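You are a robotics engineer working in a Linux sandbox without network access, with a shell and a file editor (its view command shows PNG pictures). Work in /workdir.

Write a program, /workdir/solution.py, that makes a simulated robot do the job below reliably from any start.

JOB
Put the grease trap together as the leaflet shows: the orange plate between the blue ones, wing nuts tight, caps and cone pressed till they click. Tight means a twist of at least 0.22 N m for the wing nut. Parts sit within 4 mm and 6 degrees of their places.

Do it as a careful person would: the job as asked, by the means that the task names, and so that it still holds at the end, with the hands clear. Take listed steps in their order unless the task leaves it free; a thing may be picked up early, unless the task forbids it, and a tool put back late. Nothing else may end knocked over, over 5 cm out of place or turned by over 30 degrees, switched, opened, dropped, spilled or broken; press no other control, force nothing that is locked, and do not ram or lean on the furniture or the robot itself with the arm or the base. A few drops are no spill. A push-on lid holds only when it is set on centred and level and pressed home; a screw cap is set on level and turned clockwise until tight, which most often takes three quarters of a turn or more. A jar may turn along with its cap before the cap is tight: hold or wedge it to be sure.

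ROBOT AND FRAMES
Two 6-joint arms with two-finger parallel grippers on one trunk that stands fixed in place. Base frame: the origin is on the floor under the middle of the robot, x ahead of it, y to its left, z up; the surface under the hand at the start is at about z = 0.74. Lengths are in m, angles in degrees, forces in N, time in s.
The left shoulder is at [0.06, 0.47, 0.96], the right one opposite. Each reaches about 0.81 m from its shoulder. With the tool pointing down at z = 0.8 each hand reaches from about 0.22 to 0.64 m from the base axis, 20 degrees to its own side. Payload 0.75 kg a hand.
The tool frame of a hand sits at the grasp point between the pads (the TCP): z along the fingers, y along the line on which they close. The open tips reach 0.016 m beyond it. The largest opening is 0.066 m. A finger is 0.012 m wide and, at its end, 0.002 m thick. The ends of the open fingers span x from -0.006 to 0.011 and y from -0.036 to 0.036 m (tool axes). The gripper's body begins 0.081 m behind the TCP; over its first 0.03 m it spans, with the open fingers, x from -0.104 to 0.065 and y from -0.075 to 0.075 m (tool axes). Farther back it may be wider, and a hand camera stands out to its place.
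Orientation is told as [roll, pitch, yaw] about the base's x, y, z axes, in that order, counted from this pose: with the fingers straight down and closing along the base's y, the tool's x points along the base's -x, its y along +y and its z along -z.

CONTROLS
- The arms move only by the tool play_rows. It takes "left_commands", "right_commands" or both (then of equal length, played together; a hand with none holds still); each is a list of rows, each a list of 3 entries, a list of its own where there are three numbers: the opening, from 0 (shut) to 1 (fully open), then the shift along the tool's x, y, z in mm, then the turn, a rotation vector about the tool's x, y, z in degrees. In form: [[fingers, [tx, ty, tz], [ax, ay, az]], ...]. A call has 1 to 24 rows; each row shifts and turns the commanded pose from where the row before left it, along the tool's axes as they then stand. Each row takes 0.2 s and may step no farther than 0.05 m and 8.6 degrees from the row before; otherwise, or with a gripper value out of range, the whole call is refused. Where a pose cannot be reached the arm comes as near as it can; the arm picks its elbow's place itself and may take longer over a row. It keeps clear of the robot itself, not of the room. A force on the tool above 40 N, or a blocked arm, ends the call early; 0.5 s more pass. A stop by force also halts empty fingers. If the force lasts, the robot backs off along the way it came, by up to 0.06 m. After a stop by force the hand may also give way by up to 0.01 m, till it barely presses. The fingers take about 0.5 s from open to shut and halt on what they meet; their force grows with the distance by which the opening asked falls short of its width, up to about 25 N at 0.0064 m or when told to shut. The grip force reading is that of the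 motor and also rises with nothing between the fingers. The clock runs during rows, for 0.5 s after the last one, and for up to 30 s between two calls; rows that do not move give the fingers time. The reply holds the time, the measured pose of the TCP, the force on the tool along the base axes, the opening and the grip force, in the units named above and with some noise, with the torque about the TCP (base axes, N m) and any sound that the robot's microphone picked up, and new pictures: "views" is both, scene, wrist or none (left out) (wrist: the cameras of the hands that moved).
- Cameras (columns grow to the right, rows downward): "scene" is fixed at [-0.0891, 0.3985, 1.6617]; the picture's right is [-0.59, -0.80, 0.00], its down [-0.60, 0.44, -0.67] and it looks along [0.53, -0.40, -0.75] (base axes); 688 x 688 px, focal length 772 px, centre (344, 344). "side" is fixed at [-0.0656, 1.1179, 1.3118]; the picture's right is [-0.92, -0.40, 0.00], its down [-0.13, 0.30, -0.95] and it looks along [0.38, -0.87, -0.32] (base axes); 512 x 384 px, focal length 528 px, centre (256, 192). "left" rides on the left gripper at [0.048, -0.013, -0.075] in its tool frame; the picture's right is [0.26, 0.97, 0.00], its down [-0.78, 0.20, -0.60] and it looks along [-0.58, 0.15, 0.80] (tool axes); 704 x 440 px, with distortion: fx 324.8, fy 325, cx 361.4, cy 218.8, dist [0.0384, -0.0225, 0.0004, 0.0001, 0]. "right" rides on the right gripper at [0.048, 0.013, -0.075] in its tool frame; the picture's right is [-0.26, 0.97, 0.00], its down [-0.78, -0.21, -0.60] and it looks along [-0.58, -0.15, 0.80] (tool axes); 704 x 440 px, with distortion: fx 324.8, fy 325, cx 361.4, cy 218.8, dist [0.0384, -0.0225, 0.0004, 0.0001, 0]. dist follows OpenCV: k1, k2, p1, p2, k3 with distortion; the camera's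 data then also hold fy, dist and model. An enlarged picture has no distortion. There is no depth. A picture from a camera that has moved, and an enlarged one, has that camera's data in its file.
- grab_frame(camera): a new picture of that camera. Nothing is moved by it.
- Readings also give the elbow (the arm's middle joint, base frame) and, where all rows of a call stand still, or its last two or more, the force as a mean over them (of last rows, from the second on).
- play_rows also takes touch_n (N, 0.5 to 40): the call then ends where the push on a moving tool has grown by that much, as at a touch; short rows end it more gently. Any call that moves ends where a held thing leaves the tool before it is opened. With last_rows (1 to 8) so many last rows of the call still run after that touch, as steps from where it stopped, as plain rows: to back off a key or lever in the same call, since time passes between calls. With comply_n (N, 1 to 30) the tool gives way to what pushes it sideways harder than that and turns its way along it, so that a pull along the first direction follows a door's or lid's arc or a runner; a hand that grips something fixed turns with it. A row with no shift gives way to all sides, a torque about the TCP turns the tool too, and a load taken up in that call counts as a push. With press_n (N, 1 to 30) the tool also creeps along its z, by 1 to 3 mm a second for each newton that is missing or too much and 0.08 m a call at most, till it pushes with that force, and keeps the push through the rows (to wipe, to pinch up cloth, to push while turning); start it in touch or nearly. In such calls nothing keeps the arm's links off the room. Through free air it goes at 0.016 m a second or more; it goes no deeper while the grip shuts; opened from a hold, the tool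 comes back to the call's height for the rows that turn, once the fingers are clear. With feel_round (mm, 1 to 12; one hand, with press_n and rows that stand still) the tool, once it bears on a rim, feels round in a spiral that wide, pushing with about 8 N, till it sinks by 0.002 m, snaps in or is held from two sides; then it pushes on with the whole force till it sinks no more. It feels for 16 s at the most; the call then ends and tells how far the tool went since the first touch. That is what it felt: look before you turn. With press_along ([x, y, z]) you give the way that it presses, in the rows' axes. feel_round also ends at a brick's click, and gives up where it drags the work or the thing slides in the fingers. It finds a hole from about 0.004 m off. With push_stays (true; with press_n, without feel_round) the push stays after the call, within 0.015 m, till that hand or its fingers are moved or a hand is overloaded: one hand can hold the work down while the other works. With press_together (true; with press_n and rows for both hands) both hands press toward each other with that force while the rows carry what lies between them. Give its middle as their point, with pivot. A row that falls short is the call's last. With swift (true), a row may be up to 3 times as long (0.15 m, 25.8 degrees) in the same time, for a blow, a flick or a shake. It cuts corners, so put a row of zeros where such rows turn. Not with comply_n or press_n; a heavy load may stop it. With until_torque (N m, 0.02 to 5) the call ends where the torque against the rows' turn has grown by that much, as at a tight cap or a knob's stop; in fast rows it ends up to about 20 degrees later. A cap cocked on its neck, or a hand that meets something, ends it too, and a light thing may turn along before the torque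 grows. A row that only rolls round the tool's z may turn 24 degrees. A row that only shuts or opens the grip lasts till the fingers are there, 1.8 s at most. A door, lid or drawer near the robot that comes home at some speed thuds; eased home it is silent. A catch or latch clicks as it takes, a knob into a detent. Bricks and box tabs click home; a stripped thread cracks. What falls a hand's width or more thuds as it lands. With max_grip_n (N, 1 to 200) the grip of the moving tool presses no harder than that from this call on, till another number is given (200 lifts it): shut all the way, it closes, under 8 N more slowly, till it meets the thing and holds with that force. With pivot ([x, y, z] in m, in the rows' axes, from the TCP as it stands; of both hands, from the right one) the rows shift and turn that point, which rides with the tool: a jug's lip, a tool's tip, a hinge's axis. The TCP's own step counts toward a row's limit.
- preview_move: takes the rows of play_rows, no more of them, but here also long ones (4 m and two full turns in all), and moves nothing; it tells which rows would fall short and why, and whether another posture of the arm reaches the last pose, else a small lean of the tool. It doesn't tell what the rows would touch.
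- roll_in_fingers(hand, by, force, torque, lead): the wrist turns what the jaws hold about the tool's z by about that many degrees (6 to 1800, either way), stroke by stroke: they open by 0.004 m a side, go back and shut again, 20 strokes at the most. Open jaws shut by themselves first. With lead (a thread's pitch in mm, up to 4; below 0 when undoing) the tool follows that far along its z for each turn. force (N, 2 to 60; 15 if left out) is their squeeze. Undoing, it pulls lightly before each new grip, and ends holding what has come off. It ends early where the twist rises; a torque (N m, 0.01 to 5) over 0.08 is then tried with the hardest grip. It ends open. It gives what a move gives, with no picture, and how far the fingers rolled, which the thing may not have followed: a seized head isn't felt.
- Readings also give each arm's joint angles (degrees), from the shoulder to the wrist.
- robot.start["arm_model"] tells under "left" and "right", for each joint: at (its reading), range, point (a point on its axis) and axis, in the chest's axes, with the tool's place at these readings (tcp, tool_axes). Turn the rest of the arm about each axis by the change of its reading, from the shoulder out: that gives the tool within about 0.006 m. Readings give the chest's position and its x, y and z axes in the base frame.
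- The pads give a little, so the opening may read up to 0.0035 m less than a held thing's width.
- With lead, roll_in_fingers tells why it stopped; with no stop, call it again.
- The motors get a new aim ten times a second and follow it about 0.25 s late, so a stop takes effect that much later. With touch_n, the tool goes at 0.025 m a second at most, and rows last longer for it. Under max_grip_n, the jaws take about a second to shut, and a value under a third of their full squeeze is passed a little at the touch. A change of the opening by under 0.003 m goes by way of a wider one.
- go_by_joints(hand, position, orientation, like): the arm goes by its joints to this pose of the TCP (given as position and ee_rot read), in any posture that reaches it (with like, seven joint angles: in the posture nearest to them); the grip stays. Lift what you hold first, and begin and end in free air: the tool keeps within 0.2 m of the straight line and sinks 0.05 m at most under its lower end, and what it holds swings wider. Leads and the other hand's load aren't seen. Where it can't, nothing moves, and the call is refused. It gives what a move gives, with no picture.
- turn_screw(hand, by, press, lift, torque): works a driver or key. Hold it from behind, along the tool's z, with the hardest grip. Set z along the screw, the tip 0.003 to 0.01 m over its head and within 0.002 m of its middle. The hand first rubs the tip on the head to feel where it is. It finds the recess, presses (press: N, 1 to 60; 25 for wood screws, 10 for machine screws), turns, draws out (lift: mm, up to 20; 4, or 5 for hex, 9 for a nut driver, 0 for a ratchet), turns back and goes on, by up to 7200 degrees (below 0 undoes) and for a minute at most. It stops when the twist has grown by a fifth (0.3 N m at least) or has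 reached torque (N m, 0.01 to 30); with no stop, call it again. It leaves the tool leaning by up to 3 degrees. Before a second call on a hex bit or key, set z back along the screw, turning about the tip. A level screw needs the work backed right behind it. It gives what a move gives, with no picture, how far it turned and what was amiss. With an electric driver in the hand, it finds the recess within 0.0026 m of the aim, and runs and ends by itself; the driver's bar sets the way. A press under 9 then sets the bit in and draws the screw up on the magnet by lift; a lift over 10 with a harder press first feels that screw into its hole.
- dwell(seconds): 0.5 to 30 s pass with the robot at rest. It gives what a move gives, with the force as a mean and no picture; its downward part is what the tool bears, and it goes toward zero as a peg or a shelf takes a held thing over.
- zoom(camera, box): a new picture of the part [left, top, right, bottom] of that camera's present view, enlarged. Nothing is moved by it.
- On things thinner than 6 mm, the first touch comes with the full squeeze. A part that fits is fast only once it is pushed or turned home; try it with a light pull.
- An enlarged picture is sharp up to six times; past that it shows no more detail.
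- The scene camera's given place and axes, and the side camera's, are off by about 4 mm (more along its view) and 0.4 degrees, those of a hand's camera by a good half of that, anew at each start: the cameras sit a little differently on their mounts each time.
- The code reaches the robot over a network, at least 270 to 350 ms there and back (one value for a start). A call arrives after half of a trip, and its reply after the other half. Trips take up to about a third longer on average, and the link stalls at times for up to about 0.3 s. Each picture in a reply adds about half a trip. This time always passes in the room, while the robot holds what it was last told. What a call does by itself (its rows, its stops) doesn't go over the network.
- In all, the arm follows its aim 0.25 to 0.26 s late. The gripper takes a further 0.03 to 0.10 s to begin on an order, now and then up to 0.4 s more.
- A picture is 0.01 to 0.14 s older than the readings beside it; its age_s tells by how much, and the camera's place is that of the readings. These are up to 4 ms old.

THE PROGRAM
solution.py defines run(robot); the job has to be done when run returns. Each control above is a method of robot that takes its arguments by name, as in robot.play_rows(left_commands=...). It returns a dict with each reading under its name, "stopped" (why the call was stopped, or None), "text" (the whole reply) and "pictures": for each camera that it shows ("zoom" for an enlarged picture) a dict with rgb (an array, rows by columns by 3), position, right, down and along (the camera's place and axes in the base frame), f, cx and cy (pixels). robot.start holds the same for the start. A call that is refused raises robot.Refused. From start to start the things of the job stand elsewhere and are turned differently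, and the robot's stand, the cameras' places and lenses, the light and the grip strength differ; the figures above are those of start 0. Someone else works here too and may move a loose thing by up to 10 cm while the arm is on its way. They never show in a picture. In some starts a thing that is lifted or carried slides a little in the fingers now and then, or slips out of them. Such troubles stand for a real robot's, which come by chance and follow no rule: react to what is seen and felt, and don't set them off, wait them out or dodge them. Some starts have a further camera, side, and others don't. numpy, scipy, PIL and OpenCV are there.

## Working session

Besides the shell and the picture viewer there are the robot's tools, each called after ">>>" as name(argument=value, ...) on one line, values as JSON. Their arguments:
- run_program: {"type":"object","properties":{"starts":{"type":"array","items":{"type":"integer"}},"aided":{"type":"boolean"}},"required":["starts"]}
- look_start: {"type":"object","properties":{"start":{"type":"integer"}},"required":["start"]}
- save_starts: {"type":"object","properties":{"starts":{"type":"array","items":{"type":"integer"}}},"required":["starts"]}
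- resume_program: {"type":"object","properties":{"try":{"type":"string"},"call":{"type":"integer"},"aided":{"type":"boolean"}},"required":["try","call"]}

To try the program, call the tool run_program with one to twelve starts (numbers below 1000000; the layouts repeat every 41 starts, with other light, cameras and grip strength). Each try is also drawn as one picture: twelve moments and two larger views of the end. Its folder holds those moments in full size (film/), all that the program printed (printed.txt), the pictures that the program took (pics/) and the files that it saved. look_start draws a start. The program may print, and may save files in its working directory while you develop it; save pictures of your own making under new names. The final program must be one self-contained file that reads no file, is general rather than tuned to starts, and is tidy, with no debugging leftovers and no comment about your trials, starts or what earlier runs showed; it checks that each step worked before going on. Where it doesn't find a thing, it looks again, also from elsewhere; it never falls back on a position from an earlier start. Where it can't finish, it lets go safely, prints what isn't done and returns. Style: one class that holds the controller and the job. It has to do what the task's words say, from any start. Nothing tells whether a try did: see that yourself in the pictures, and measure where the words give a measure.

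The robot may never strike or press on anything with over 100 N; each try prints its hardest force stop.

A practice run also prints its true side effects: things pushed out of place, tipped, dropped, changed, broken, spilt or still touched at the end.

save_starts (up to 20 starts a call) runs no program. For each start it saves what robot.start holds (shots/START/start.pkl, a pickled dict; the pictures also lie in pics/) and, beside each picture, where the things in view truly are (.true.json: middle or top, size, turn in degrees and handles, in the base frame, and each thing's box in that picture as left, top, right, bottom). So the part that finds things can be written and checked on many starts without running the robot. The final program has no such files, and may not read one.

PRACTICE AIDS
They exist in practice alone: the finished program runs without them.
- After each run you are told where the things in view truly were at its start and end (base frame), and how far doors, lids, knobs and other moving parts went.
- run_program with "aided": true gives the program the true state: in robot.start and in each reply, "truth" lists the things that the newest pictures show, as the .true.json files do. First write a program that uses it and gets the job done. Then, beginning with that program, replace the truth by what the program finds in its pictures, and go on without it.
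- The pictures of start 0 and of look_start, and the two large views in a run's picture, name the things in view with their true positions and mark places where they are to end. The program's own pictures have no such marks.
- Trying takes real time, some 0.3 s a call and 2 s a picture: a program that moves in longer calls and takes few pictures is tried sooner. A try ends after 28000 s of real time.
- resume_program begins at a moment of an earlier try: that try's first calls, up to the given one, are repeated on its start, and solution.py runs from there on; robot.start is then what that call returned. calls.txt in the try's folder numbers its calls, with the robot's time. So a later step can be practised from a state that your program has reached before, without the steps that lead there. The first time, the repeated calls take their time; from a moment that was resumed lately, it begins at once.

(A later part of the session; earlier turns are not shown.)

```bash
cd /workdir; cat src/h_look.py src/i_find.py
```

```text
    # ------------------------------------------------------------ looking

    def robot_pieces(self, hand):
        arm, tool = self.arms[hand], self.tool(hand)
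        return ([apply(tool, piece) for piece in finger_pieces(arm.opening) + body_pieces(hand)]
                + link_pieces(chain(hand, joints_for(hand, tool))))

    def lens(self, camera):
        """A camera's whole view as it now stands, with the robot blotted out."""
        view = Record(**vars(self.lenses[camera]))
        view.blind = np.zeros_like(view.blind)
        return self.place_view(view, camera)

    def place_view(self, view, camera):
        view.pose = self.pose(camera + " camera")
        for hand in HANDS:
            if hand == camera:
                blot(view, self.robot_pieces(hand)[:6], 4 if self.arms[hand].mount_known else 16)
            else:
                blot(view, self.robot_pieces(hand), int(0.006 * view.f / distance(view.pose, self.tool(hand))) + 2)
        return view

    def picture(self, camera, points=None):
        """A new picture from a camera, enlarged round the points if there are any."""
        lens = self.lenses[camera]
        low, high = np.zeros(2), lens.size
        if points is not None:
            pixels = project(self.lens(camera), points)
            half = np.minimum(max(np.max(np.ptp(pixels, axis=0) / lens.size) / 2, 1 / 12), 0.5) * lens.size
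            middle = np.clip((pixels.min(0) + pixels.max(0)) / 2, half, lens.size - half)
            low, high = middle - half, middle + half
        reply = self.call("zoom", camera=camera, box=[int(v) for v in (*low, *high)])
        view = view_of(reply["pictures"]["zoom"])
        if camera in HANDS:
            self.note_pose(camera, view.pose @ inv(self.arms[camera].mount))
            if not self.arms[camera].mount_known and self.arms[camera].opening > WIDEST - 0.001:
                self.arms[camera].mount_known = self.measure(view, camera, camera).good
        return self.place_view(view, camera)

    def measure(self, view, camera, name, *doubts):
        """Fits a thing, or the camera's own open fingers, in a picture, and learns from a good fit.

        `doubts` are ever wider ways in which the filter may be wrong; each is drawn on only if the fit is poor without.
        """
        shape, pose = OPEN_FINGERS if name in HANDS else shape_of(name), self.pose(name)
        pivot = apply(pose, PAD if name in HANDS else shape.middle)
        view.pose = self.pose(camera + " camera")
        gain = self.gain(name, pivot) - self.gain(camera + " camera", pivot)
        others = [] if name in HANDS else [(shape_of(n), p) for n, p in without(self.layout(), name).items()]
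        tries = []
        for root, least in zip([np.zeros_like(gain.T), *doubts], (0.45, 0.45, 0.6)):
            prior = gain @ (self.cov + root @ root.T) @ gain.T + SIGHT_ERROR ** 2
            found = fit([view], shape, pose, np.linalg.cholesky(prior), others, pivot)
            found.surprise = found.step @ np.linalg.solve(prior, found.step)
            found.good = found.count >= 30 and found.match > least and found.surprise < 36
            tries.append((found.good, found.match - 0.08 * len(tries), found, prior, root))
            if found.count < 30 or (found.good and found.match > 0.62):
                break
        _, _, found, prior, root = max(tries, key=lambda one: one[:2])
        if found.good:
            self.cov += root @ root.T
            self.learn(gain, prior, found)
        return found

    def leeway(self, rows, root):
        """A root of covariance over all the filter's unknowns, from one over these."""
        return np.eye(len(self.state))[:, rows] @ root

    def edge_count(self, view, name):
        """How many points of a thing's edges a picture is expected to show."""
        others = [(shape_of(n), pose) for n, pose in without(self.layout(), name).items()]
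        return len(contour(view, shape_of(name), self.pose(name), others).at)

    def take_bearings(self, view, camera, marks):
        """Measures those of the marks that are well in view, the plainest first; they tell where the camera is.

        If the plainest doesn't fit in a hand's picture, either it has moved or the hand is off.
        """
        counts = {name: self.edge_count(view, name) for name in marks
                  if name in self.layout() and self.bodies[name].holder not in HANDS}
        fits = {}
        for name in sorted(counts, key=counts.get, reverse=True):
            doubts = ()
            if camera in HANDS and not fits and counts[name] > 200:
                root = np.c_[self.leeway(self.bodies[self.bodies[name].holder or name].rows, 3 * NUDGE),
                             self.leeway(self.arms[camera].rows, ARM_ERROR / 2)]
                doubts = root / 4, root
            if counts[name] > 100:
                fits[name] = self.measure(view, camera, name, *doubts)
        return fits

    def look(self, camera, *names, points=None, marks=LANDMARKS):
        """Measures these things in a new picture, after the marks."""
        view = self.picture(camera, points)
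        fits = self.take_bearings(view, camera, [name for name in marks if name not in names])
        for name in names:
            slack = self.slack_of(name)
            doubts = () if slack is None else [self.leeway(self.bodies[name].rows, slack)]
            fits[name] = self.measure(view, camera, name, *doubts)
        return fits

    def slack_of(self, name):
        """How a thing may have moved unnoticed: slid in the fingers, or been nudged."""
        body = self.bodies[name]
        if body.holder in HANDS:
            return carried(inv(body.place) @ frame(PAD), np.zeros(3)) @ SLIDE
        if name in self.threaded:
            return HUB_SLIP
        return None if name in self.seated else MISFIT if body.holder else NUDGE

    def check(self, camera, name):
        """Measures a loose thing and those round it; one that is not in its place counts as lost."""
        layout = self.layout()
        near = [n for n in without(layout, name, *LANDMARKS)
                if not self.bodies[n].holder and distance(layout[n], layout[name]) < 0.14]
        fits = self.look(camera, name, *near)
        holder = self.bodies[name].holder
        stand = [found.good for n, found in fits.items() if n != name and holder in (n, self.bodies[n].holder)]
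        if fits[name].good:
            self.lost |= {n for n in near if fits[n].count > 60 and fits[n].match < 0.25}
        elif holder and (any(stand) or not stand):
            self.mislay(name)
        else:
            self.lost.add(holder or name)
        if self.lost:
            raise Setback("not where it was: " + ", ".join(sorted(self.lost)))

    def corners_of(self, name, margin=0.01):
        return box_round(shape_of(name), self.pose(name), margin)

    def top_of(self, name):
        return apply(self.pose(name), shape_of(name).points)[:, 2].max()
    # ------------------------------------------------------------ finding things

    def viewpoints(self):
        """Names one camera after another, once it is ready to show the bench."""
        for hand in HANDS:
            self.park(hand)
        yield from sorted(self.lenses.keys() - set(HANDS))
        for hand in HANDS[::-1]:
            for pose in LOOKOUTS[hand]:
                self.travel(hand, pose)
                yield hand
            self.park(hand)

    def figures(self, name):
        """A thing's shape with what rides on it, or may ride on it."""
        loads = [{n: body.place for n, body in self.bodies.items() if body.holder == name}]
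        if name == "rack" and self.bench is None:
            loads = [dict(zip(np.array(RACKED)[order], RACK_SLOTS)) for order in ([0, 1, 2], [0, 2, 1])]
        for riders in loads:
            shape = joined((shape_of(name), UPRIGHT), *[(shape_of(n), place) for n, place in riders.items()])
            yield Record(shape=shape, riders=riders)

    def stand(self, name, pose, root):
        """Enters a thing as standing level on the bench near this pose."""
        self.add(name, frame([*pose[:2, 3], BENCH], rz(heading(pose))), root)

    def confirm(self, view, camera, name, figure, guess):
        """Enters a thing near a guess if an enlarged picture bears that out."""
        shape, others = figure.shape, [(shape_of(n), pose) for n, pose in self.layout().items()]
        gain = self.gain(camera + " camera", guess[:3, 3])
        root = np.linalg.cholesky(gain @ self.cov @ gain.T + FIND_ERROR ** 2)
        rough = fit([view], shape, guess, root, others, rounds=2)
        if rough.match < 0.33:
            return False
        close = self.picture(camera, box_round(shape, rough.pose))
        ways = (0, 180) if name in ("tank", "lid") else (0,)
        best = max((fit([close], shape, frame(guess[:3, 3], rz(way) @ guess[:3, :3]), root, others) for way in ways),
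                   key=lambda found: found.match)
        if best.match < 0.5 or best.count < 40:
            return False
        self.stand(name, best.pose, FIND_ERROR)
        for rider, place in figure.riders.items():
            self.add(rider, place, SEAT_ERROR, name)
        self.lost -= {name, *figure.riders}
        for own in (name, *figure.riders):
            self.measure(close, camera, own)
        return True

    def spot(self, view, camera, name):
        """Searches a picture for a lost thing, first round its last place."""
        view = Record(**vars(view) | {"pose": self.pose(camera + " camera"), "blind": view.blind.copy()})
        blot(view, [apply(pose, shape_of(n).points) for n, pose in self.layout().items()], 1)
        last = self.pose(name)[:2, 3]
        for area in ([last + [[-0.13], [0.13]]] if self.bench is not None else []) + [WORK_AREA]:
            guesses = [(guess.score, guess.pose, figure) for figure in self.figures(name)
                       for guess in search(view, figure.shape, PERIODS.get(sort_of(name), 0), area, UPRIGHT)]
            for _, pose, figure in sorted(guesses, key=lambda g: -g[0])[:3]:
                if self.confirm(view, camera, name, figure, pose):
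                    return True
        return False

    def landings(self, view, name, area):
        """Poses in which a fallen part may have come to rest: straight under where it fell, or tumbled."""
        shape, last, tank = shape_of(name), self.fallen[name], self.corners_of("tank")[:, :2]
        depth = apply(last, shape.points)[:, 2].min() - BENCH
        poses = [lifted(last, -down) for down in np.linspace(depth, 0, int(abs(depth) / 0.014) + 2)]
        rests = [(UPRIGHT, PERIODS.get(sort_of(name), 0))] + [(rest, 360) for rest in tumbled(name)]
        floors = [(area, 0)]
        if "lid" in self.seated or shape.radius > 0.06:
            floors.append((np.array([tank.min(0), tank.max(0)]), (RIM + LID * ("lid" in self.seated)) / 1000))
        return poses + [guess.pose for within, height in floors for rest, period in rests
                        for guess in search(view, shape, period, within, lifted(rest, height), 2)]

    def hunt(self, camera, name):
        """Searches new pictures for a part that may lie anyhow, first near to where it fell."""
        shape, layout = shape_of(name), self.layout()
        others = [(shape_of(n), pose) for n, pose in layout.items()]

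        def fitted(view, guess, rounds):
            pivot = apply(guess, shape.middle)
            gain = self.gain(camera + " camera", pivot)
            root = np.linalg.cholesky(gain @ self.cov @ gain.T + FALL_ERROR ** 2)
            found = fit([view], shape, guess, root, others, pivot, rounds)
            refuted = any(np.all(np.abs(difference(found.pose, pose)) < [0.012] * 3 + [0.3, 0.3, 4])
                          for pose in self.refuted)
            found.merit = found.match * min(found.count / 100, 3) ** 0.15 * (not refuted)
            return found

        self.fallen.setdefault(name, self.pose(name))
        whole = self.bench + [[0, 0], [0.15, 0]]
        for area in (np.clip(self.fallen[name][:2, 3] + [[-0.15], [0.15]], *whole), whole):
            view = self.picture(camera, corners(*area.T * 1000, (BENCH * 1000, BENCH * 1000 + 130)))
            blot(view, [apply(pose, own.points) for own, pose in others if own.paints[0] == shape.paints[0]], 1)
            tables, best = paint_tables(view, shape.paints[:1]), None
            rough = [fitted(view, guess, 2) for guess in self.landings(view, name, area)]
            for found in rough:
                found.colour = likeness(view, tables, shape, found.pose, others)
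            for guess in sorted(rough, key=lambda found: -found.merit * found.colour)[:4]:
                if guess.match > 0.33 and guess.colour > 0.35:
                    if best is None or distance(best.pose, guess.pose) > shape.radius:
                        close = self.picture(camera, box_round(shape, guess.pose, 0.02))
                    found = fitted(close, guess.pose, 3)
                    found.merit, found.view = found.merit * guess.colour, close
                    best = found if best is None or found.merit > best.merit else best
            if best and best.match > 0.5 and best.merit > 0:
                self.add(name, best.pose, carried(inv(frame(axes=best.pose[:3, :3])), np.zeros(3)) @ FALL_ERROR)
                self.lost.remove(name)
                self.measure(best.view, camera, name)
                self.ground(name)
                return

    def ground(self, name):
        """Tells the filter that a fallen part touches the bench, unless another thing may be holding it up."""
        cloud = apply(self.pose(name), shape_of(name).cloud)
        low = cloud[cloud[:, 2].argmin()]
        drop = np.array([0, 0, BENCH - low[2]])
        if drop[2] > 0 or (drop[2] > -0.025 and gap_to(without(self.layout(), name), cloud + drop, 0.002) > 0):
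            gain, information = self.gain(name, low), np.diag([0, 0, 1, 0, 0, 0]) / 0.0005 ** 2
            prior = gain @ self.cov @ gain.T + SIGHT_ERROR ** 2
            step = np.linalg.solve(np.linalg.inv(prior) + information, information[:, :3] @ drop)
            self.learn(gain, prior, Record(step=step, information=information))

    def examine(self, name):
        """Takes a close look at a fallen part, which tells how it lies or that it isn't there."""
        middle = apply(self.pose(name), shape_of(name).middle)
        hand = min(HANDS, key=lambda hand: np.linalg.norm(middle - SHOULDER[hand]))
        self.clear_for(hand)
        pose = lookout_for(hand, middle)
        while clearance(self.layout(), hand, pose, WIDEST) < 0.02 and pose[2, 3] < 1.05:
            pose = drawn_in(hand, lifted(pose, 0.02), 0.58)
        self.travel(hand, pose)
        self.doubt(name, MISFIT)
        self.ground(name)
        found = self.look(hand, name)[name]
        if found.count > 60 and not found.good:
            self.refuted.append(self.pose(name))
            self.lost.add(name)
            raise Setback(f"that wasn't the {name}")
        self.ground(name)
        if lean_of(self.pose(name)) < 7 and abs(self.pose(name)[2, 3] - BENCH) < 0.003:
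            self.stand(name, self.pose(name), SET_ERROR)

    def find_lost(self):
        """Looks for all that is lost, from one viewpoint after another."""
        sought = sorted(self.lost)
        for camera in self.viewpoints():
            view = self.picture(camera)
            self.take_bearings(view, camera, LANDMARKS)
            for name in THINGS:
                if name in self.lost and name not in self.fallen and not self.bodies[name].holder:
                    self.spot(view, camera, name)
                if name in self.lost and name in SEATS and self.bench is not None:
                    self.hunt(camera, name)
            if not self.lost:
                break
        else:
            raise Setback("these can't be found: " + ", ".join(sorted(self.lost)))
        for name in sought:
            if name in self.fallen:
                self.examine(name)

    def find_bench(self):
        """The bench up to the tank's back; a hand looks on where the scene camera's view ends."""
        for hand in HANDS:
            self.park(hand)
        view = self.picture("scene")
        things = [apply(pose, shape_of(name).points) for name, pose in self.layout().items()]
        feet = np.vstack([points[points[:, 2] < BENCH + 0.003, :2] for points in things])
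        area = np.array([feet.min(0), [self.corners_of("tank", 0)[:, 0].max(), feet[:, 1].max()]])
        bench = area.copy()
        bench[0, 0] = bench_edge(view, things, area, 0, -1)[0]
        for hand, side in SIDE.items():
            edge, ends = bench_edge(view, things, area, 1, side)
            if not ends:
                self.clear_for(hand)
                self.travel(hand, LOOKOUTS[hand][1])
                edge = side * max(side * edge, side * bench_edge(self.picture(hand), things, area, 1, side)[0] - 0.015)
            bench[int(side > 0), 1] = edge
        return bench

    def survey(self):
        """Finds the things and the bench's edges, and allots the nuts to the studs."""
        for hand in HANDS:
            self.picture(hand)
        self.find_lost()
        near = SHOULDER[hand_at(IN_END, self.pose("tank"))]
        if np.subtract(*[np.linalg.norm(self.pose(nut)[:3, 3] - near) for nut in NUTS]) > 0:
            self.bodies["nut in"], self.bodies["nut out"] = self.bodies["nut out"], self.bodies["nut in"]
        self.bench = self.find_bench()
```

```bash
cd /workdir; cat src/j_handle.py src/l_job.py
```

```text
    # ------------------------------------------------------------ handling parts

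    def park(self, hand):
        """Takes an empty hand out of the way and out of the scene camera's view of the bench."""
        arm = self.arms[hand]
        if not arm.parked:
            arm.grip = 1.0
            self.travel(hand, out_of_view(hand, self.lenses["scene"]))
            arm.parked = True

    def calibrate(self, hand):
        """Learns a hand's errors by a look at the things from a safe height, from more places if one tells little."""
        for lookout in LOOKOUTS[hand]:
            self.travel(hand, lookout)
            fits = self.look(hand, marks=THINGS).values()
            if sum(found.count for found in fits if found.good and found.match > 0.6) > 400:
                break
        self.arms[hand].calibrated = True

    def clear_for(self, hand):
        """Gets a hand ready for work, with the other one parked."""
        self.park(OTHER[hand])
        if not self.arms[hand].calibrated:
            self.calibrate(hand)

    def take(self, plan):
        """Goes for a part; a grip in which the hand runs into something is less favoured from then on."""
        try:
            self.pick_up(plan)
        except Bump:
            plan.family.cost += 1.5
            raise

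    def pick_up(self, plan):
        """Picks a part up in the planned grip, unless it turns out to have fallen into its seat."""
        name, hand, part = plan.name, plan.hand, kind_of(plan.name)
        self.clear_for(hand)
        expected = self.pose(name)
        clear = self.top_of(name) - apply(expected @ plan.grip, TIPS)[:, 2].min() + 0.007
        self.arms[hand].grip = 1.0
        self.travel(hand, drawn_in(hand, lifted(expected @ plan.grip, clear + 0.028), REACH))
        self.check(hand, name)
        if self.fallen.pop(name, None) is not None and plan.place is not None and not part.clicks and self.sits(name):
            return self.note_seated(name)
        goal, others = self.pose(name) @ plan.grip, without(self.layout(), name)
        if clearance(others, hand, lifted(goal, 0.002), wide_for(plan.family.span)) < -0.002:
            raise Setback(f"there is no room for the fingers round the {name}")
        self.arms[hand].grip = wide_for(plan.family.span) / WIDEST
        self.settle(hand, lifted(goal, clear), 0.002)
        self.settle(hand, goal, 0.0012)
        if plan.family.shallow:
            self.lower(hand, goal, 0.0055, 0.0015)
        self.set_opening(0, hand)
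        if not plan.family.width - 0.005 < self.arms[hand].opening < plan.family.span + 0.004:
            plan.family.cost += 1.0
            raise Setback(f"the fingers missed the {name}")
        stand = self.bodies[name].holder
        self.hand_over(name, hand)
        self.plan = plan
        if stand:
            self.doubt(stand, JOLT)
        self.bodies[name].place = squared_up(self.bodies[name].place, plan.grip)
        self.doubt(name, carried(inv(self.bodies[name].place) @ frame(PAD), np.zeros(3)) @ GRIP_ERROR)
        rise, cloud = part.rise, apply(self.pose(name), shape_of(name).cloud)
        while rise < part.entry and gap_to(others, cloud + [0, 0, rise], 0.004) < 0:
            rise += 0.01
        self.glide(hand, lifted(self.tool(hand), rise), 0.012, rest=2)
        self.look(hand, name)

    def lower(self, hand, goal, depth, step=0.003):
        """Lowers a hand along the upright through a pose, to that depth under it at most, till it bears.

        Returns how high over the pose it came to rest.
        """
        height = aim = self.tool(hand)[2, 3] - goal[2, 3]
        while aim > -depth:
            before, aim = height, max(aim - step, -depth)
            self.drive({hand: [lifted(goal, aim)]}, free=False)
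            height = self.tool(hand)[2, 3] - goal[2, 3]
            if height > aim + 0.008 or (before - height < 0.5 * step and self.arms[hand].load[2] > 6.5):
                break
        return height

    def press(self, hand, force):
        """Presses straight down, feeling round for the way in."""
        arm = self.arms[hand]
        below = chain(hand, self.readings_for(hand, lifted(self.tool(hand), -0.02))).tool
        way = (inv(arm.read) @ below)[:3, 3]
        self.call("play_rows", **{hand + "_commands": [[arm.grip, [0, 0, 0], [0, 0, 0]]] * 4}, press_n=force,
                  feel_round=4, press_along=(way / np.linalg.norm(way)).tolist())
        arm.adrift = True

    def withdraw(self, hand, top):
        """Lifts open fingers straight up till they are clear of that height."""
        tool = self.tool(hand)
        clear = max(top - apply(tool, TIPS)[:, 2].min() + 0.008, 0.002)
        while clear < 0.06 and clearance(self.layout(), hand, lifted(tool, clear), WIDEST) < 0:
            clear += 0.004
        self.glide(hand, lifted(tool, clear), 0.008)
        self.arms[hand].grip = 1.0
        self.glide(hand, drawn_in(hand, lifted(tool, clear + 0.025), REACH), rest=2)

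    def let_go(self, plan):
        """Eases off, opens the fingers and lifts them clear of the part."""
        name, hand = plan.name, plan.hand
        if not self.arms[hand].adrift:
            self.drive({hand: [self.tool(hand)]}, free=False)
        self.hand_over(name, None)
        self.plan = None
        self.set_opening(plan.family.span + 2 * GAP_TO_LEAVE, hand)
        self.anchor(hand)
        self.withdraw(hand, self.top_of(name))

    def set_down(self, plan):
        """Puts the held part on the planned spot; one that isn't stood on the bench is then looked for anew."""
        name, hand = plan.name, plan.hand
        self.travel(hand, lifted(plan.goal @ inv(self.bodies[name].place), kind_of(name).rise))
        self.look(hand, name)
        goal = plan.goal @ inv(self.bodies[name].place)
        self.settle(hand, lifted(goal, kind_of(name).rise - 0.008), 0.002, self.bodies[name].place[:3, 3])
        self.glide(hand, lifted(goal, 0.004))
        self.lower(hand, goal, 0.009)
        self.let_go(plan)
        if lean_of(plan.goal) < 3 and plan.goal[2, 3] < BENCH + 0.003:
            self.stand(name, self.pose(name), SET_ERROR)
            self.look(hand, name)
        else:
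            self.mislay(name)

    def pull(self, holds, start, goal):
        """Takes the pinched tank a step on; a nearly stretched arm goes slowly and may need fresh starts."""
        for _ in range(6):
            stretched = max(np.linalg.norm(wrist_of(hand, self.tool(hand))) for hand in HANDS) > 0.575
            shares = eased(10) if stretched else np.arange(1, 5) / 4
            try:
                self.drive({hand: [blend(start, goal, s) @ holds[hand] for s in shares] for hand in HANDS}, free=False)
                return
            except Setback:
                if min(arm.opening for arm in self.arms.values()) < WALL / 2:
                    raise
                for hand in HANDS:
                    self.anchor(hand)
            finally:
                start = level_pose(*zip(*[(self.tool(hand)[:3, 3], holds[hand][:3, 3]) for hand in HANDS]))
                self.stand("tank", start, spread([0.004, 0.004, 0.00015], [0.05, 0.05, 2]))
        raise Setback("the tank doesn't follow")

    def haul(self, plan):
        """Draws the tank along its way with both hands, its near edge lifted so that it can't tip."""
        for hand in HANDS:
            if not self.arms[hand].calibrated:
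                self.clear_for(hand)
        for hand, hold in plan.holds.items():
            self.arms[hand].grip = 1.0
            self.travel(hand, drawn_in(hand, lifted(self.pose("tank") @ hold, 0.05), REACH))
            self.check(hand, "tank")
            self.arms[hand].grip = wide_for(WALL) / WIDEST
            self.settle(hand, lifted(self.pose("tank") @ hold, 0.022), 0.002)
            self.settle(hand, self.pose("tank") @ hold, 0.0012)
        self.set_opening(0, *HANDS)
        self.lost.add("tank")
        here, holds = self.pose("tank"), {hand: inv(self.pose("tank")) @ self.tool(hand) for hand in HANDS}
        lag, most = np.zeros(6), np.repeat([0.03, 0.15], 3)
        for goal in [here, *plan.way[1:], *plan.way[-1:] * 2]:
            before, here = here, lifted(twist(lag, goal[:3, 3]) @ goal, 0.014)
            self.pull(holds, before, here)
            lag = np.clip(lag + 0.6 * difference(goal, self.pose("tank")), -most, most)
        self.pull(holds, here, self.pose("tank"))
        self.drive({hand: [self.tool(hand)] for hand in HANDS}, free=False)
        self.set_opening(wide_for(WALL), *HANDS)
        self.lost.remove("tank")
        for hand in HANDS:
            self.glide(hand, lifted(self.tool(hand), 0.045), 0.008)
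            self.set_opening(WIDEST, hand)
            self.check(hand, "tank")
    # ------------------------------------------------------------ the job

    def make_way(self):
        """Takes up one part that is in the tank's way or would end up out of reach, or else hauls the tank."""
        layout = self.layout()
        self.way = self.way or plan_haul(without(layout, *self.seated), self.bench)
        if self.way is None:
            raise Setback("the tank can't be brought within reach")
        loose = [name for name in SEATS if not self.bodies[name].holder]
        blocking = [name for name in loose if gap_to({name: layout[name]}, self.way.swept, 0.016) < 0]
        later = without(layout, *blocking) | {"tank": self.way.way[-1]}
        moving = blocking + [name for name in loose if name not in blocking and not can_fit(later, name)]
        for name, anywhere in (*product(moving, [False]), *product(blocking, [True])):
            plan = plan_staging(layout, name, self.bench, without(later, *moving), [self.way.swept], anywhere)
            if plan:
                return self.take(plan)
        if blocking:
            raise Setback(f"there is no room for the {blocking[0]}")
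        way, self.way = self.way, None
        if np.linalg.norm(difference(way.way[0], way.way[-1]) * [1, 1, 0, 0, 0, 0.15]) > 0.015:
            self.haul(way)
        self.hauled = True

    def take_next(self, name):
        """Takes up the part whose turn it is, to fit it or first to bring it within reach."""
        layout = built_up_to(name, self.layout())
        plan = plan_fitting(layout, name) or plan_staging(layout, name, self.bench, without(layout, name), [])
        if plan is None:
            if name in self.fallen:
                self.mislay(name)
            raise Setback(f"the {name} can't be taken up")
        self.take(plan)

    def deliver(self, plan):
        if plan.name in self.clicked:
            self.leave_seated(plan)
        elif plan.place is None:
            self.set_down(plan)
        else:
            self.insert(plan)
            self.leave_seated(plan)

    def advance(self):
        """Does the next step."""
        name = next(name for name in SEATS if name not in self.seated)
        if self.bench is None:
            self.survey()
        elif self.plan:
            self.deliver(self.plan)
        elif self.lost:
            if self.lost & set(LANDMARKS):
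                self.way = None
            if "tank" in self.lost and "lid" not in self.seated:
                self.hauled = False
            self.find_lost()
        elif not self.hauled:
            self.make_way()
        elif name in self.threaded:
            self.tighten(name)
        else:
            self.take_next(name)

    def mislay(self, name):
        """Notes that a part has left its holder and may lie anywhere, in any way."""
        self.hand_over(name, None)
        self.lost.add(name)
        self.fallen[name], self.refuted = self.pose(name), []
        self.threaded.discard(name)

    def recover(self):
        """After a setback, finds out what the hands still hold and lifts the empty ones clear."""
        plan = self.plan
        for hand in HANDS:
            self.anchor(hand)
        if plan:
            self.call("dwell", seconds=0.5)
            if self.arms[plan.hand].opening < 0.002:
                self.mislay(plan.name)
                self.plan = None
            else:
                self.doubt(plan.name, self.slack_of(plan.name))
                plan.failures += 1
                if plan.failures == 2 or self.lost:
                    plan.goal, plan.place = plan.origin, None
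        low = [hand for hand in HANDS if not self.held_by(hand) and self.tool(hand)[2, 3] < 0.93]
        for hand in low:
            self.drive({hand: [self.tool(hand)]}, free=False)
            self.set_opening(self.arms[hand].opening + 2 * GAP_TO_LEAVE, hand)
        for hand in low:
            self.withdraw(hand, self.tool(hand)[2, 3])

    def work(self):
        """Goes on step by step; gives up where many steps and setbacks bring no further part into its place."""
        shaken, most, patience = False, 0, 2 * PATIENCE
        while most < len(SEATS) and patience > 0:
            try:
                if shaken:
                    self.recover()
                shaken, patience = False, patience - 1
                self.advance()
            except Setback as setback:
                print("Setback:", setback)
                shaken, patience = True, patience - setback.weight
            if len(self.seated) > most:
                most, patience = len(self.seated), PATIENCE

    def stand_clear(self):
        """Puts down what is still held and takes both hands away."""
        for _ in range(3):
            try:
                if len(self.seated) < len(SEATS):
                    self.recover()
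                if self.plan:
                    self.plan.goal = self.plan.origin
                    self.set_down(self.plan)
                for hand in HANDS:
                    self.park(hand)
                return
            except Setback as setback:
                print("Setback:", setback)

    def run(self):
        self.work()
        self.stand_clear()
        undone = [name for name in SEATS if name not in self.seated]
        print("Not done: " + ", ".join(undone) if undone else "The grease trap is put together.")
```

```bash
cd /workdir; cat src/g_core.py src/e_where.py
```

```text
# ---------------------------------------------------------------- the controller

PATIENCE = 30


class Setback(Exception):
    """A step did not come off."""
    weight = 2


class Bump(Setback):
    """A hand has run into something."""
    weight = 6


class GreaseTrapJob:
    """The controller and the job.

    One Kalman filter holds the errors of the arms' readings and of the poses of the cameras and things.
    `tool` is where a hand truly is, `read` what its motors tell and `aim` what they were told.
    """

    def __init__(self, robot):
        self.robot = robot
        self.state, self.cov = np.zeros(0), np.zeros((0, 0))
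        self.bodies, self.lenses, self.arms = {}, {}, {}
        for name, picture in robot.start["pictures"].items():
            self.lenses[name] = view_of(picture)
        for name in self.lenses.keys() - set(HANDS):
            self.add(name + " camera", self.lenses[name].pose, spread([0.004, 0.004, 0.007], 0.4))
        for hand in HANDS:
            read = self.read_pose(robot.start, hand)
            mount = inv(read) @ self.lenses[hand].pose
            self.arms[hand] = Record(read=read, aim=read, bias=np.zeros(6), grip=1.0, adrift=True, mount=mount,
                                     rows=self.enrol(ARM_ERROR), local=self.enrol(LOCAL_ERROR),
                                     mount_known=False, calibrated=False, parked=False)
            self.add(hand + " camera", mount, spread([0.0025, 0.0025, 0.003], 0.25), hand)
        self.take_readings(robot.start)
        for name in THINGS:
            self.add(name, UPRIGHT, FIND_ERROR)
        self.lost, self.fallen, self.refuted = set(THINGS), {}, []
        self.threaded, self.clicked, self.seated = set(), set(), set()
        self.bench, self.way, self.hauled, self.plan = None, None, False, None

    # ------------------------------------------------------------ the filter

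    def enrol(self, root):
        """Adds unknowns to the filter and returns their rows."""
        n = len(self.state)
        self.state, self.cov = np.r_[self.state, np.zeros(len(root))], block_diag(self.cov, root @ root.T)
        return np.arange(n, len(self.state))

    def add(self, name, place, root, holder=None):
        """Enters a body afresh, at a place on its holder or in the room."""
        rows = self.bodies[name].rows if name in self.bodies else self.enrol(root)
        self.cov[rows], self.cov[:, rows] = 0, 0
        self.bodies[name] = Record(place=place, holder=holder, rows=rows)
        self.doubt(name, root)

    def doubt(self, name, root):
        """Widens a body's uncertainty, along its own axes."""
        rows = self.bodies[name].rows
        self.cov[np.ix_(rows, rows)] += root @ root.T

    def arm_errors(self, hand, q):
        """Errors of the joint readings (degrees), and a further shift and turn of the tool."""
        arm = self.arms[hand]
        x = self.state[arm.rows]
        flex = np.r_[0, x[6:10], 0] * weight_torques(chain(hand, q))
        return np.degrees(x[:6] + flex), self.state[arm.local] + np.r_[x[10:], 0, 0, 0]

    def tool(self, hand):
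        q = self.arms[hand].q
        offsets, rest = self.arm_errors(hand, q)
        pose = chain(hand, q + offsets).tool
        return twist(rest, pose[:3, 3]) @ pose

    def readings_for(self, hand, tool):
        offsets, rest = self.arm_errors(hand, joints_for(hand, tool))
        return joints_for(hand, twist(-rest, tool[:3, 3]) @ tool) - offsets

    def pose(self, name):
        if name in HANDS:
            return self.tool(name)
        body = self.bodies[name]
        return self.pose(body.holder) @ body.place if body.holder else body.place

    def layout(self):
        return {name: self.pose(name) for name in THINGS if not {name, self.bodies[name].holder} & self.lost}

    def held_by(self, hand):
        return next((name for name in SEATS if self.bodies[name].holder == hand), None)

    def gain(self, name, pivot):
        """How the filter's unknowns shift and turn a hand or body about the pivot."""
        gain = np.zeros((6, len(self.state)))
        if name in HANDS:
            arm = self.arms[name]
            joints = chain(name, arm.q)
            J = jacobian(joints)
            gain[:, arm.rows] = np.c_[J, (J * weight_torques(joints))[:, 1:5], np.eye(6, 3)]
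            gain[:, arm.local] = np.eye(6)
            return carried(frame(joints.tool[:3, 3]), pivot) @ gain
        if name is None:
            return gain
        gain[:, self.bodies[name].rows] = carried(self.pose(name), pivot)
        return gain + self.gain(self.bodies[name].holder, pivot)

    def learn(self, gain, prior, found):
        """The Kalman update for a fit of gain @ unknowns that began with this prior."""
        shared = self.cov @ gain.T
        self.state += shared @ np.linalg.solve(prior, found.step)
        self.cov -= shared @ np.linalg.solve(np.eye(6) + found.information @ prior, found.information) @ shared.T
        self.cov = (self.cov + self.cov.T) / 2
        for body in self.bodies.values():
            body.place = body.place @ twist(self.state[body.rows], np.zeros(3))
            self.state[body.rows] = 0

    def hand_over(self, name, holder):
        """Lets a body ride on another holder from now on, or on none."""
        body, pose = self.bodies[name], self.pose(name)
        gain = self.gain(body.holder, pose[:3, 3]) - self.gain(holder, pose[:3, 3])
        change = np.eye(len(self.state))
        change[body.rows] += carried(pose, pose[:3, 3]).T @ gain
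        self.cov = change @ self.cov @ change.T
        body.holder, body.place = holder, inv(self.pose(holder)) @ pose if holder else pose

    # ------------------------------------------------------------ talking to the robot

    @staticmethod
    def read_pose(reply, hand):
        return frame(reply[hand + "_position"],
                     Rotation.from_euler("xyz", reply[hand + "_ee_rot"], degrees=True).as_matrix() @ DOWN)

    def note_pose(self, hand, read):
        """Takes in a hand's new reading; what was learnt about its local error fades as it moves."""
        arm = self.arms[hand]
        step = difference(read, arm.read)
        keep = math.exp(-max(np.linalg.norm(step[:3]) / 0.15 + np.linalg.norm(step[3:]) / 1.2 - 0.005, 0))
        self.state[arm.local] *= keep
        self.cov[arm.local] *= keep
        self.cov[:, arm.local] *= keep
        self.cov[np.ix_(arm.local, arm.local)] += (1 - keep ** 2) * LOCAL_ERROR ** 2
        arm.read, arm.q = read, joints_for(hand, read)

    def take_readings(self, reply):
        for hand, arm in self.arms.items():
            self.note_pose(hand, self.read_pose(reply, hand))
            arm.opening = reply[hand + "_opening"]
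            arm.load = np.r_[reply[hand + "_wrist_force"], reply[hand + "_torque"]]

    def call(self, control, **arguments):
        try:
            reply = getattr(self.robot, control)(**arguments)
        except self.robot.Refused as refusal:
            raise Setback(f"{control} was refused: {refusal}") from None
        if "left_position" in reply:
            self.take_readings(reply)
        for sound in re.findall("snap|click|pop", str(reply.get("heard"))):
            self.note_sound(sound)
        return reply

    def note_sound(self, sound):
        """A click is the held part going home; a pop is the one nearest to a hand coming loose again."""
        if sound == "pop" and self.clicked:
            name = min(self.clicked, key=lambda n: min(distance(self.pose(n), self.tool(hand)) for hand in HANDS))
            self.clicked.remove(name)
            self.seated.discard(name)
        elif sound != "pop" and self.plan and kind_of(self.plan.name).clicks:
            self.clicked.add(self.plan.name)

    def anchor(self, hand):
        """Ties the command, which a stop leaves unknown, to a known pose again."""
        arm = self.arms[hand]
        if arm.adrift:
            aim = drawn_in(hand, chain(hand, arm.q + arm.bias).tool)
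            angles = Rotation.from_matrix(aim[:3, :3] @ DOWN).as_euler("xyz", degrees=True)
            self.call("go_by_joints", hand=hand, position=aim[:3, 3].tolist(), orientation=angles.tolist())
            arm.aim, arm.adrift = aim, False

    def rows_through(self, hand, aims):
        """Rows that take the command through these aims, each a pose or an opening."""
        arm, rows = self.arms[hand], []
        for aim in aims:
            if np.isscalar(aim):
                arm.grip = min(aim / WIDEST, 1.0)
                rows.append([arm.grip, [0, 0, 0], [0, 0, 0]])
                continue
            start, gap = arm.aim, difference(aim, arm.aim)
            rolls = np.allclose(aim[:3, 2:], start[:3, 2:], atol=1e-9)
            count = int(max(np.linalg.norm(gap[:3]) / 0.048, np.linalg.norm(gap[3:]) / (0.41 if rolls else 0.145))) + 1
            for k in range(1, count + 1):
                pose = aim if k == count else blend(start, aim, k / count)
                step, arm.aim = inv(arm.aim) @ pose, pose
                rows.append([arm.grip, *np.round([step[:3, 3] * 1000, np.degrees(turn_of(step[:3, :3]))], 5).tolist()])
        return rows

    def play(self, aims, rest=0, **options):
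        """Takes each hand's command through its list of aims; returns why that was cut short, or None."""
        rows = {hand: self.rows_through(hand, path) for hand, path in aims.items()}
        count = max(max(map(len, rows.values())) + rest, 1)
        for hand, own in rows.items():
            own += [[self.arms[hand].grip, [0, 0, 0], [0, 0, 0]]] * (count - len(own))
        for first in range(0, count, 24):
            reply = self.call("play_rows", **{hand + "_commands": own[first:first + 24] for hand, own in rows.items()},
                              **options)
            if reply["stopped"]:
                for hand in aims:
                    self.arms[hand].aim, self.arms[hand].adrift = self.arms[hand].read, True
                return reply["stopped"]
        return None

    def set_opening(self, opening, *hands):
        if self.play({hand: [opening] for hand in hands}):
            for hand in hands:
                self.anchor(hand)

    # ------------------------------------------------------------ moving soft joints

    def friction(self, hand, q):
        """How far (degrees) each joint trails its command as it creeps."""
        weight = np.abs(weight_torques(chain(hand, q)))
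        return np.array([0.1, 0.09 * weight[1] + 0.05, 0.06 * weight[2] + 0.12, 0.1, 0.12, 0.1])

    def aim_for(self, hand, pose):
        """The command under which a hand comes to rest at about this true pose."""
        return drawn_in(hand, chain(hand, self.readings_for(hand, pose) + self.arms[hand].bias).tool)

    def drive(self, paths, rest=1, free=True, push=None):
        """Runs hands through lists of true poses, a row for each, leading the joints by their lag.

        In free air it learns that lag anew. `push` is a force (N) for the hands to exert on the way.
        """
        aims, first, sense = {}, {}, {}
        for hand, poses in paths.items():
            arm = self.arms[hand]
            qs = np.array([arm.q] + [self.readings_for(hand, pose) for pose in poses])
            speeds = np.r_[qs[2:] - qs[:-2], np.zeros((1, 6))] / 2
            aims[hand], first[hand], sense[hand] = [], arm.q, np.zeros(6)
            for before, q, speed in zip(qs, qs[1:], speeds):
                sense[hand] = np.clip(sense[hand] + (q - before) / 0.1, -1, 1)
                lead = arm.bias + sense[hand] * self.friction(hand, q) + speed * SLUGGISH
                if push is not None:
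                    lead = lead + np.degrees(jacobian(chain(hand, q))[:3].T @ push / STIFFNESS)
                aims[hand].append(drawn_in(hand, chain(hand, q + lead).tool))
        stopped = self.play(aims, rest)
        if stopped and "left the tool" in stopped:
            raise Setback("the part has slipped out of the fingers")
        if stopped:
            for hand in paths:
                self.arms[hand].calibrated = False
            raise Bump(f"the move was {stopped}")
        for hand in paths if free else ():
            arm = self.arms[hand]
            friction, lag = self.friction(hand, arm.q), wrap(joints_for(hand, arm.aim) - arm.q)
            moving = (np.abs(sense[hand]) > 0.99) & (np.abs(arm.q - first[hand]) > 0.12)
            bias = np.where(moving, lag - sense[hand] * friction, np.clip(arm.bias, lag - friction, lag + friction))
            arm.bias = np.clip(arm.bias + 0.8 * (bias - arm.bias), -MOST_BIAS, MOST_BIAS)

    def glide(self, hand, goal, step=0.015, **options):
        """Moves a hand along a straight line, easing in and out."""
        start = self.tool(hand)
        gap = difference(goal, start)
        count = int(max(np.linalg.norm(gap[:3]), np.linalg.norm(gap[3:]) * 0.2) * 1.5 / step) + 1
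        self.drive({hand: [blend(start, goal, share) for share in eased(count)]}, **options)

    def settle(self, hand, goal, tolerance=0.0008, point=PAD):
        """Brings a hand to a pose, and corrects it till a point that rides on it is within the tolerance."""
        for _ in range(5):
            miss = apply(goal, point) - apply(self.tool(hand), point)
            if np.linalg.norm(miss * [1, 1, 0.5]) < tolerance:
                break
            self.glide(hand, goal)

    def travel(self, hand, goal):
        """Takes a hand and its load to a pose by a way that is clear, and high up while something is lost."""
        arm, held = self.arms[hand], self.held_by(hand)
        self.anchor(hand)
        load = [apply(self.bodies[held].place, shape_of(held).cloud)] if held else []
        legs = plan_route(without(self.layout(), held), hand, self.tool(hand), goal,
                          max(arm.opening, arm.grip * WIDEST), load, OVER_ALL if self.lost else BENCH, self.bench)
        if legs is None:
            raise Setback(f"there is no clear way for the {hand} hand")
        poses = []
        for leg in legs:
            marks = eased(int(0.8 * len(leg)) + 1) * (len(leg) - 1.001)
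            poses += [blend(leg[int(mark)], leg[int(mark) + 1], mark % 1) for mark in marks]
        arm.parked = False
        self.drive({hand: poses or [goal]}, rest=2)
        if held:
            self.doubt(held, self.slack_of(held) / 12)
# ---------------------------------------------------------------- searching a picture

WORK_AREA = np.array([[0.18, -0.85], [0.9, 0.75]])
FIND_ERROR = spread([0.007, 0.007, 0.00015], [0.05, 0.05, 6])
THINGS = ("tank", "rack", "lid", "basket", "baffle in", "baffle out", "weir", "cone", "cap", "pipe", "vent",
          "nut in", "nut out")
LANDMARKS = ("tank", "lid", "rack")
UPRIGHT = np.eye(4)
FALL_ERROR = spread([0.007, 0.007, 0.006], 8)
PERIODS = {"tank": 360, "rack": 360, "lid": 180, "basket": 180, "baffle": 180, "weir": 180, "nut": 180}
PLATE_TUMBLES = ((87.5, 0), (65, 0), (40, 0), (18, 0))
TUMBLES = {"baffle": PLATE_TUMBLES, "weir": PLATE_TUMBLES, "basket": ((90, 0), (35, 0), (0, 25)),
           "lid": ((0, 0), (18, 0), (0, 22), (0, 48)), "pipe": ((86.5, 0), (180, 0)), "cone": ((77, 0), (180, 0)),
           "cap": ((90, 0), (180, 0)), "vent": ((90, 0), (180, 0)), "nut": ((0, 90), (0, 139), (0, 180))}
LOOKOUTS = {hand: [frame([x, y * SIDE[hand], 0.99], attitude(azimuth * SIDE[hand], -10))
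                   for x, y, azimuth in ((0.33, 0.12, -25), (0.33, 0.42, 0), (0.48, 0.25, -60))] for hand in HANDS}


def sort_of(name):
    return name.split()[0]


def shape_of(name):
    return SHAPES[sort_of(name)]


def tumbled(name):
    """The ways in which a fallen part may lie on the bench, the one on its side first."""
    rests = [frame(axes=rx(roll) @ ry(pitch)) for pitch, roll in TUMBLES[sort_of(name)]]
    clouds = [apply(rest, shape_of(name).points) for rest in rests]
    return [shifted(rest, -np.r_[(points.min(0) + points.max(0))[:2] / 2, points[:, 2].min()])
            for rest, points in zip(rests, clouds)]


def box_round(shape, pose, margin=0.01):
    return apply(pose, corners(*np.c_[shape.low - margin, shape.high + margin] * 1000))


def lookout_for(hand, point):
    """A pose from which a hand's camera sees a point from close by."""
    azimuth = math.degrees(math.atan2(*(point - SHOULDER[hand])[1::-1]))
    at = np.r_[point[:2], max(point[2] + 0.11, 0.9)] - rz(azimuth) @ [0.06, 0, 0]
    return drawn_in(hand, frame(at, attitude(azimuth)), 0.58)


def area_grid(area, step, height=BENCH):
    spots = np.mgrid[area[0, 0]:area[1, 0]:step, area[0, 1]:area[1, 1]:step].reshape(2, -1).T
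    return np.c_[spots, np.full(len(spots), height)]


def sample(view, table, points, layer=None):
    """What a table over the picture's pixels holds at these points; its frame stands for all outside."""
    pixels = project(view, points)
    column, row = (np.clip(pixels[..., k] + 0.5, 0, view.size[k] - 1).astype(np.int32) for k in (0, 1))
    return table[row, column] if layer is None else table[layer, row, column]


def unseen(view):
    mask = np.ones(view.blind.shape, bool)
    mask[2:-2, 2:-2] = view.blind[2:-2, 2:-2] > 0
    return mask


def paint_tables(view, paints):
    """How well each pixel suits each of these paints, judged against the colour of the bench."""
    colour = colours(view.smooth)
    spots = area_grid(np.array([[0.3, -0.55], [0.7, 0.55]]), 0.01)
    bench = sample(view, colour, spots)[~sample(view, unseen(view), spots)]
    bench = bench[np.linalg.norm(bench[:, 1:], axis=1) < 0.25]
    colour = colour - (np.median(bench, 0) if len(bench) > 20 else colours(PAINTS[NOTHING]))
    tables = np.zeros((len(PAINTS), *view.blind.shape), np.float32)
    for paint in paints:
        light, *tint = colours(PAINTS[paint]) - colours(PAINTS[NOTHING])
        depth = np.linalg.norm(tint)
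        share = np.clip(colour[..., 1:] @ tint / (depth ** 2 + 1e-6), 0.55, 1.5)[..., None]
        table = np.exp(-np.sum((colour[..., 1:] - share * tint) ** 2, -1) / (0.09 + 0.15 * depth) ** 2)
        if depth < 0.2 and abs(light) > 0.3:
            table *= np.clip(colour[..., 0] / (0.35 * light) * 0.8 + 0.2, 0, 1)
        tables[paint] = np.where(unseen(view), 0.4, table)
    return tables


def likeness(view, tables, shape, pose, others):
    """How well the picture's colours suit a shape where the other things leave it in sight."""
    points = shape.cloud[::len(shape.cloud) // 150 + 1]
    pixels = project(view, apply(pose, shape.middle + 0.9 * (points - shape.middle)))
    pixels = pixels[((pixels > 0) & (pixels < view.size - 1)).all(1)]
    hit = cast(view, [(shape, pose), *others], pixels)
    column, row = pixels[hit.body == 0].astype(int).T
    return tables[hit.paint[hit.body == 0], row, column].sum() / (len(row) + 10)


def edge_tables(view, tolerance):
    """For eight directions, how much of an edge runs across each within so many pixels of each pixel."""
    colour = colours(view.smooth).astype(np.float32)
    gx, gy = (cv2.Sobel(colour, cv2.CV_32F, *order, scale=0.25) for order in ((1, 0), (0, 1)))
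    straight, slanted = np.sum(gx * gx - gy * gy, -1), np.sum(2 * gx * gy, -1)
    power = np.hypot(straight, slanted)
    steepness, angle = np.sqrt(power), np.arctan2(slanted, straight)
    ridge = steepness > 0.75 * cv2.dilate(steepness, np.ones((3, 3)))
    strength = ridge * power / (power + 0.06 ** 2)
    disc = cv2.getStructuringElement(cv2.MORPH_ELLIPSE, (2 * tolerance + 1,) * 2)
    tables = np.array([cv2.GaussianBlur(cv2.dilate(strength * np.maximum(np.cos(angle - k * np.pi / 4), 0) ** 2, disc),
                                        (0, 0), 0.4 * tolerance) for k in range(8)])
    return np.where(unseen(view), 0.2, tables - 0.35 * np.roll(tables, 4, 0)).astype(np.float32)


def template(shape, pose, eye, edges=70, patches=24):
    """Edge points with their directions and surface points with their paints, as seen from an eye on the x axis."""
    middle = apply(pose, shape.middle)
    along = (middle - eye) / np.linalg.norm(middle - eye)
    view = Record(pose=frame(eye, np.c_[[0, 1, 0], np.cross(along, [0, 1, 0]), along]), centre=np.full(2, 150.0),
                  f=min(np.linalg.norm(middle - eye) * 230 / np.linalg.norm(shape.high - shape.low), 3000),
                  size=np.full(2, 300), blind=np.zeros((300, 300), np.uint8))
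    line = contour(view, shape, pose, count=150)
    pick = np.linspace(0, len(line.at) - 1, edges).astype(int)
    tangent = np.diff(apply(pose, shape.points)[line.ends[pick]], axis=1)[:, 0]
    pixels = np.random.default_rng(0).uniform(30, 270, (400, 2))
    hit = cast(view, [(shape, pose)], pixels)
    rarity = 1 / np.sqrt(np.bincount(hit.paint)[hit.paint])
    chosen = np.argsort(-(hit.body == 0).astype(float) * rarity * np.linspace(1, 0, len(pixels)))[:patches]
    chosen = chosen[hit.body[chosen] == 0]
    rays = np.c_[(pixels[chosen] - view.centre) / view.f, np.ones(len(chosen))]
    return Record(at=line.at[pick], tangent=tangent / np.linalg.norm(tangent, axis=1, keepdims=True),
                  patches=apply(view.pose, rays * hit.depth[chosen, None]), paints=hit.paint[chosen])


def search(view, shape, period, area, rest, count=3):
    """The likeliest poses of a shape that lies on the bench as `rest` says and repeats every `period` degrees."""
    radius = np.linalg.norm(apply(rest, shape.points)[:, :2], axis=1).max()
    step = float(np.clip(0.09 * radius, 0.003, 0.011))
    spots = area_grid(area, step)
    spots = spots[~sample(view, unseen(view), spots + apply(rest, shape.middle) * [0, 0, 1])]
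    if not len(spots):
        return []
    toward = view.pose[:3, 3] - spots
    span = np.hypot(toward[:, 0], toward[:, 1])
    depth = np.median(toward @ -view.pose[:3, 2])
    paints = paint_tables(view, np.unique(shape.paints))
    edges = edge_tables(view, max(int(0.75 * step * view.f / depth), 1))
    facing = (toward[:, 0] + 1j * toward[:, 1]) / span

    def placed(points, which):
        flat = facing[which, None] * (points[:, 0] + 1j * points[:, 1])
        return spots[which, None] + np.stack([flat.real, flat.imag, np.broadcast_to(points[:, 2], flat.shape)], -1)

    def colour_score(pattern, which, every):
        return sample(view, paints, placed(pattern.patches[::every], which), pattern.paints[::every]).mean(1)

    def edge_score(pattern, which, every):
        at = placed(pattern.at[::every], which)
        run = project(view, placed((pattern.at + 0.002 * pattern.tangent)[::every], which)) - project(view, at)
        direction = np.rint(np.arctan2(run[..., 0], -run[..., 1]) * 8 / np.pi).astype(int) % 8
        return sample(view, edges, at, direction).mean(1)

    found = []
    slope = np.arctan2(toward[:, 2], span)
    bands = (slope - slope.min()) // 0.45
    for band in np.unique(bands):
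        within = np.flatnonzero(bands == band)
        eye = np.array([np.median(span[within]), 0, toward[0, 2]])
        for turn in np.linspace(0, period, max(int(math.radians(period) * radius / step / 1.5), 1), endpoint=False):
            pattern = template(shape, frame(axes=rz(turn)) @ rest, eye)
            which = within[colour_score(pattern, within, 5) > 0.3]
            which = which[np.argsort(-edge_score(pattern, which, 6))[:40 + len(which) // 12]]
            score = colour_score(pattern, which, 1) * edge_score(pattern, which, 1)
            found += [(score[k], which[k], turn) for k in np.argsort(-score)[:60] if score[k] > 0.15]
    best = []
    for score, k, turn in sorted(found, reverse=True):
        pose = frame(spots[k], rz(np.degrees(np.angle(facing[k])) + turn)) @ rest
        if len(best) < count and all(distance(pose, other.pose) > 0.6 * radius for other in best):
            best.append(Record(pose=pose, score=score))
    return best


def bench_edge(view, things, area, axis, sense):
    """How far the bench is seen to go on beyond one side of an area on it, and whether it is seen to end there."""
    blot(view, things, 3)
    colour, hidden = colours(view.smooth), unseen(view)
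    line = np.full((80, 3), BENCH)
    line[:, 1 - axis] = np.linspace(*area[:, 1 - axis], len(line))
    half = 0.004 * np.eye(3)[axis]
    for edge in area[int(sense > 0), axis] + sense * np.arange(0, 0.3, 0.003):
        line[:, axis] = edge
        shown = ~(sample(view, hidden, line - half) | sample(view, hidden, line + half))
        change = sample(view, colour, line[shown] + half) - sample(view, colour, line[shown] - half)
        if shown.sum() < 12 or np.linalg.norm(np.median(change, 0)) > 0.08:
            break
    return edge, shown.sum() >= 12
```

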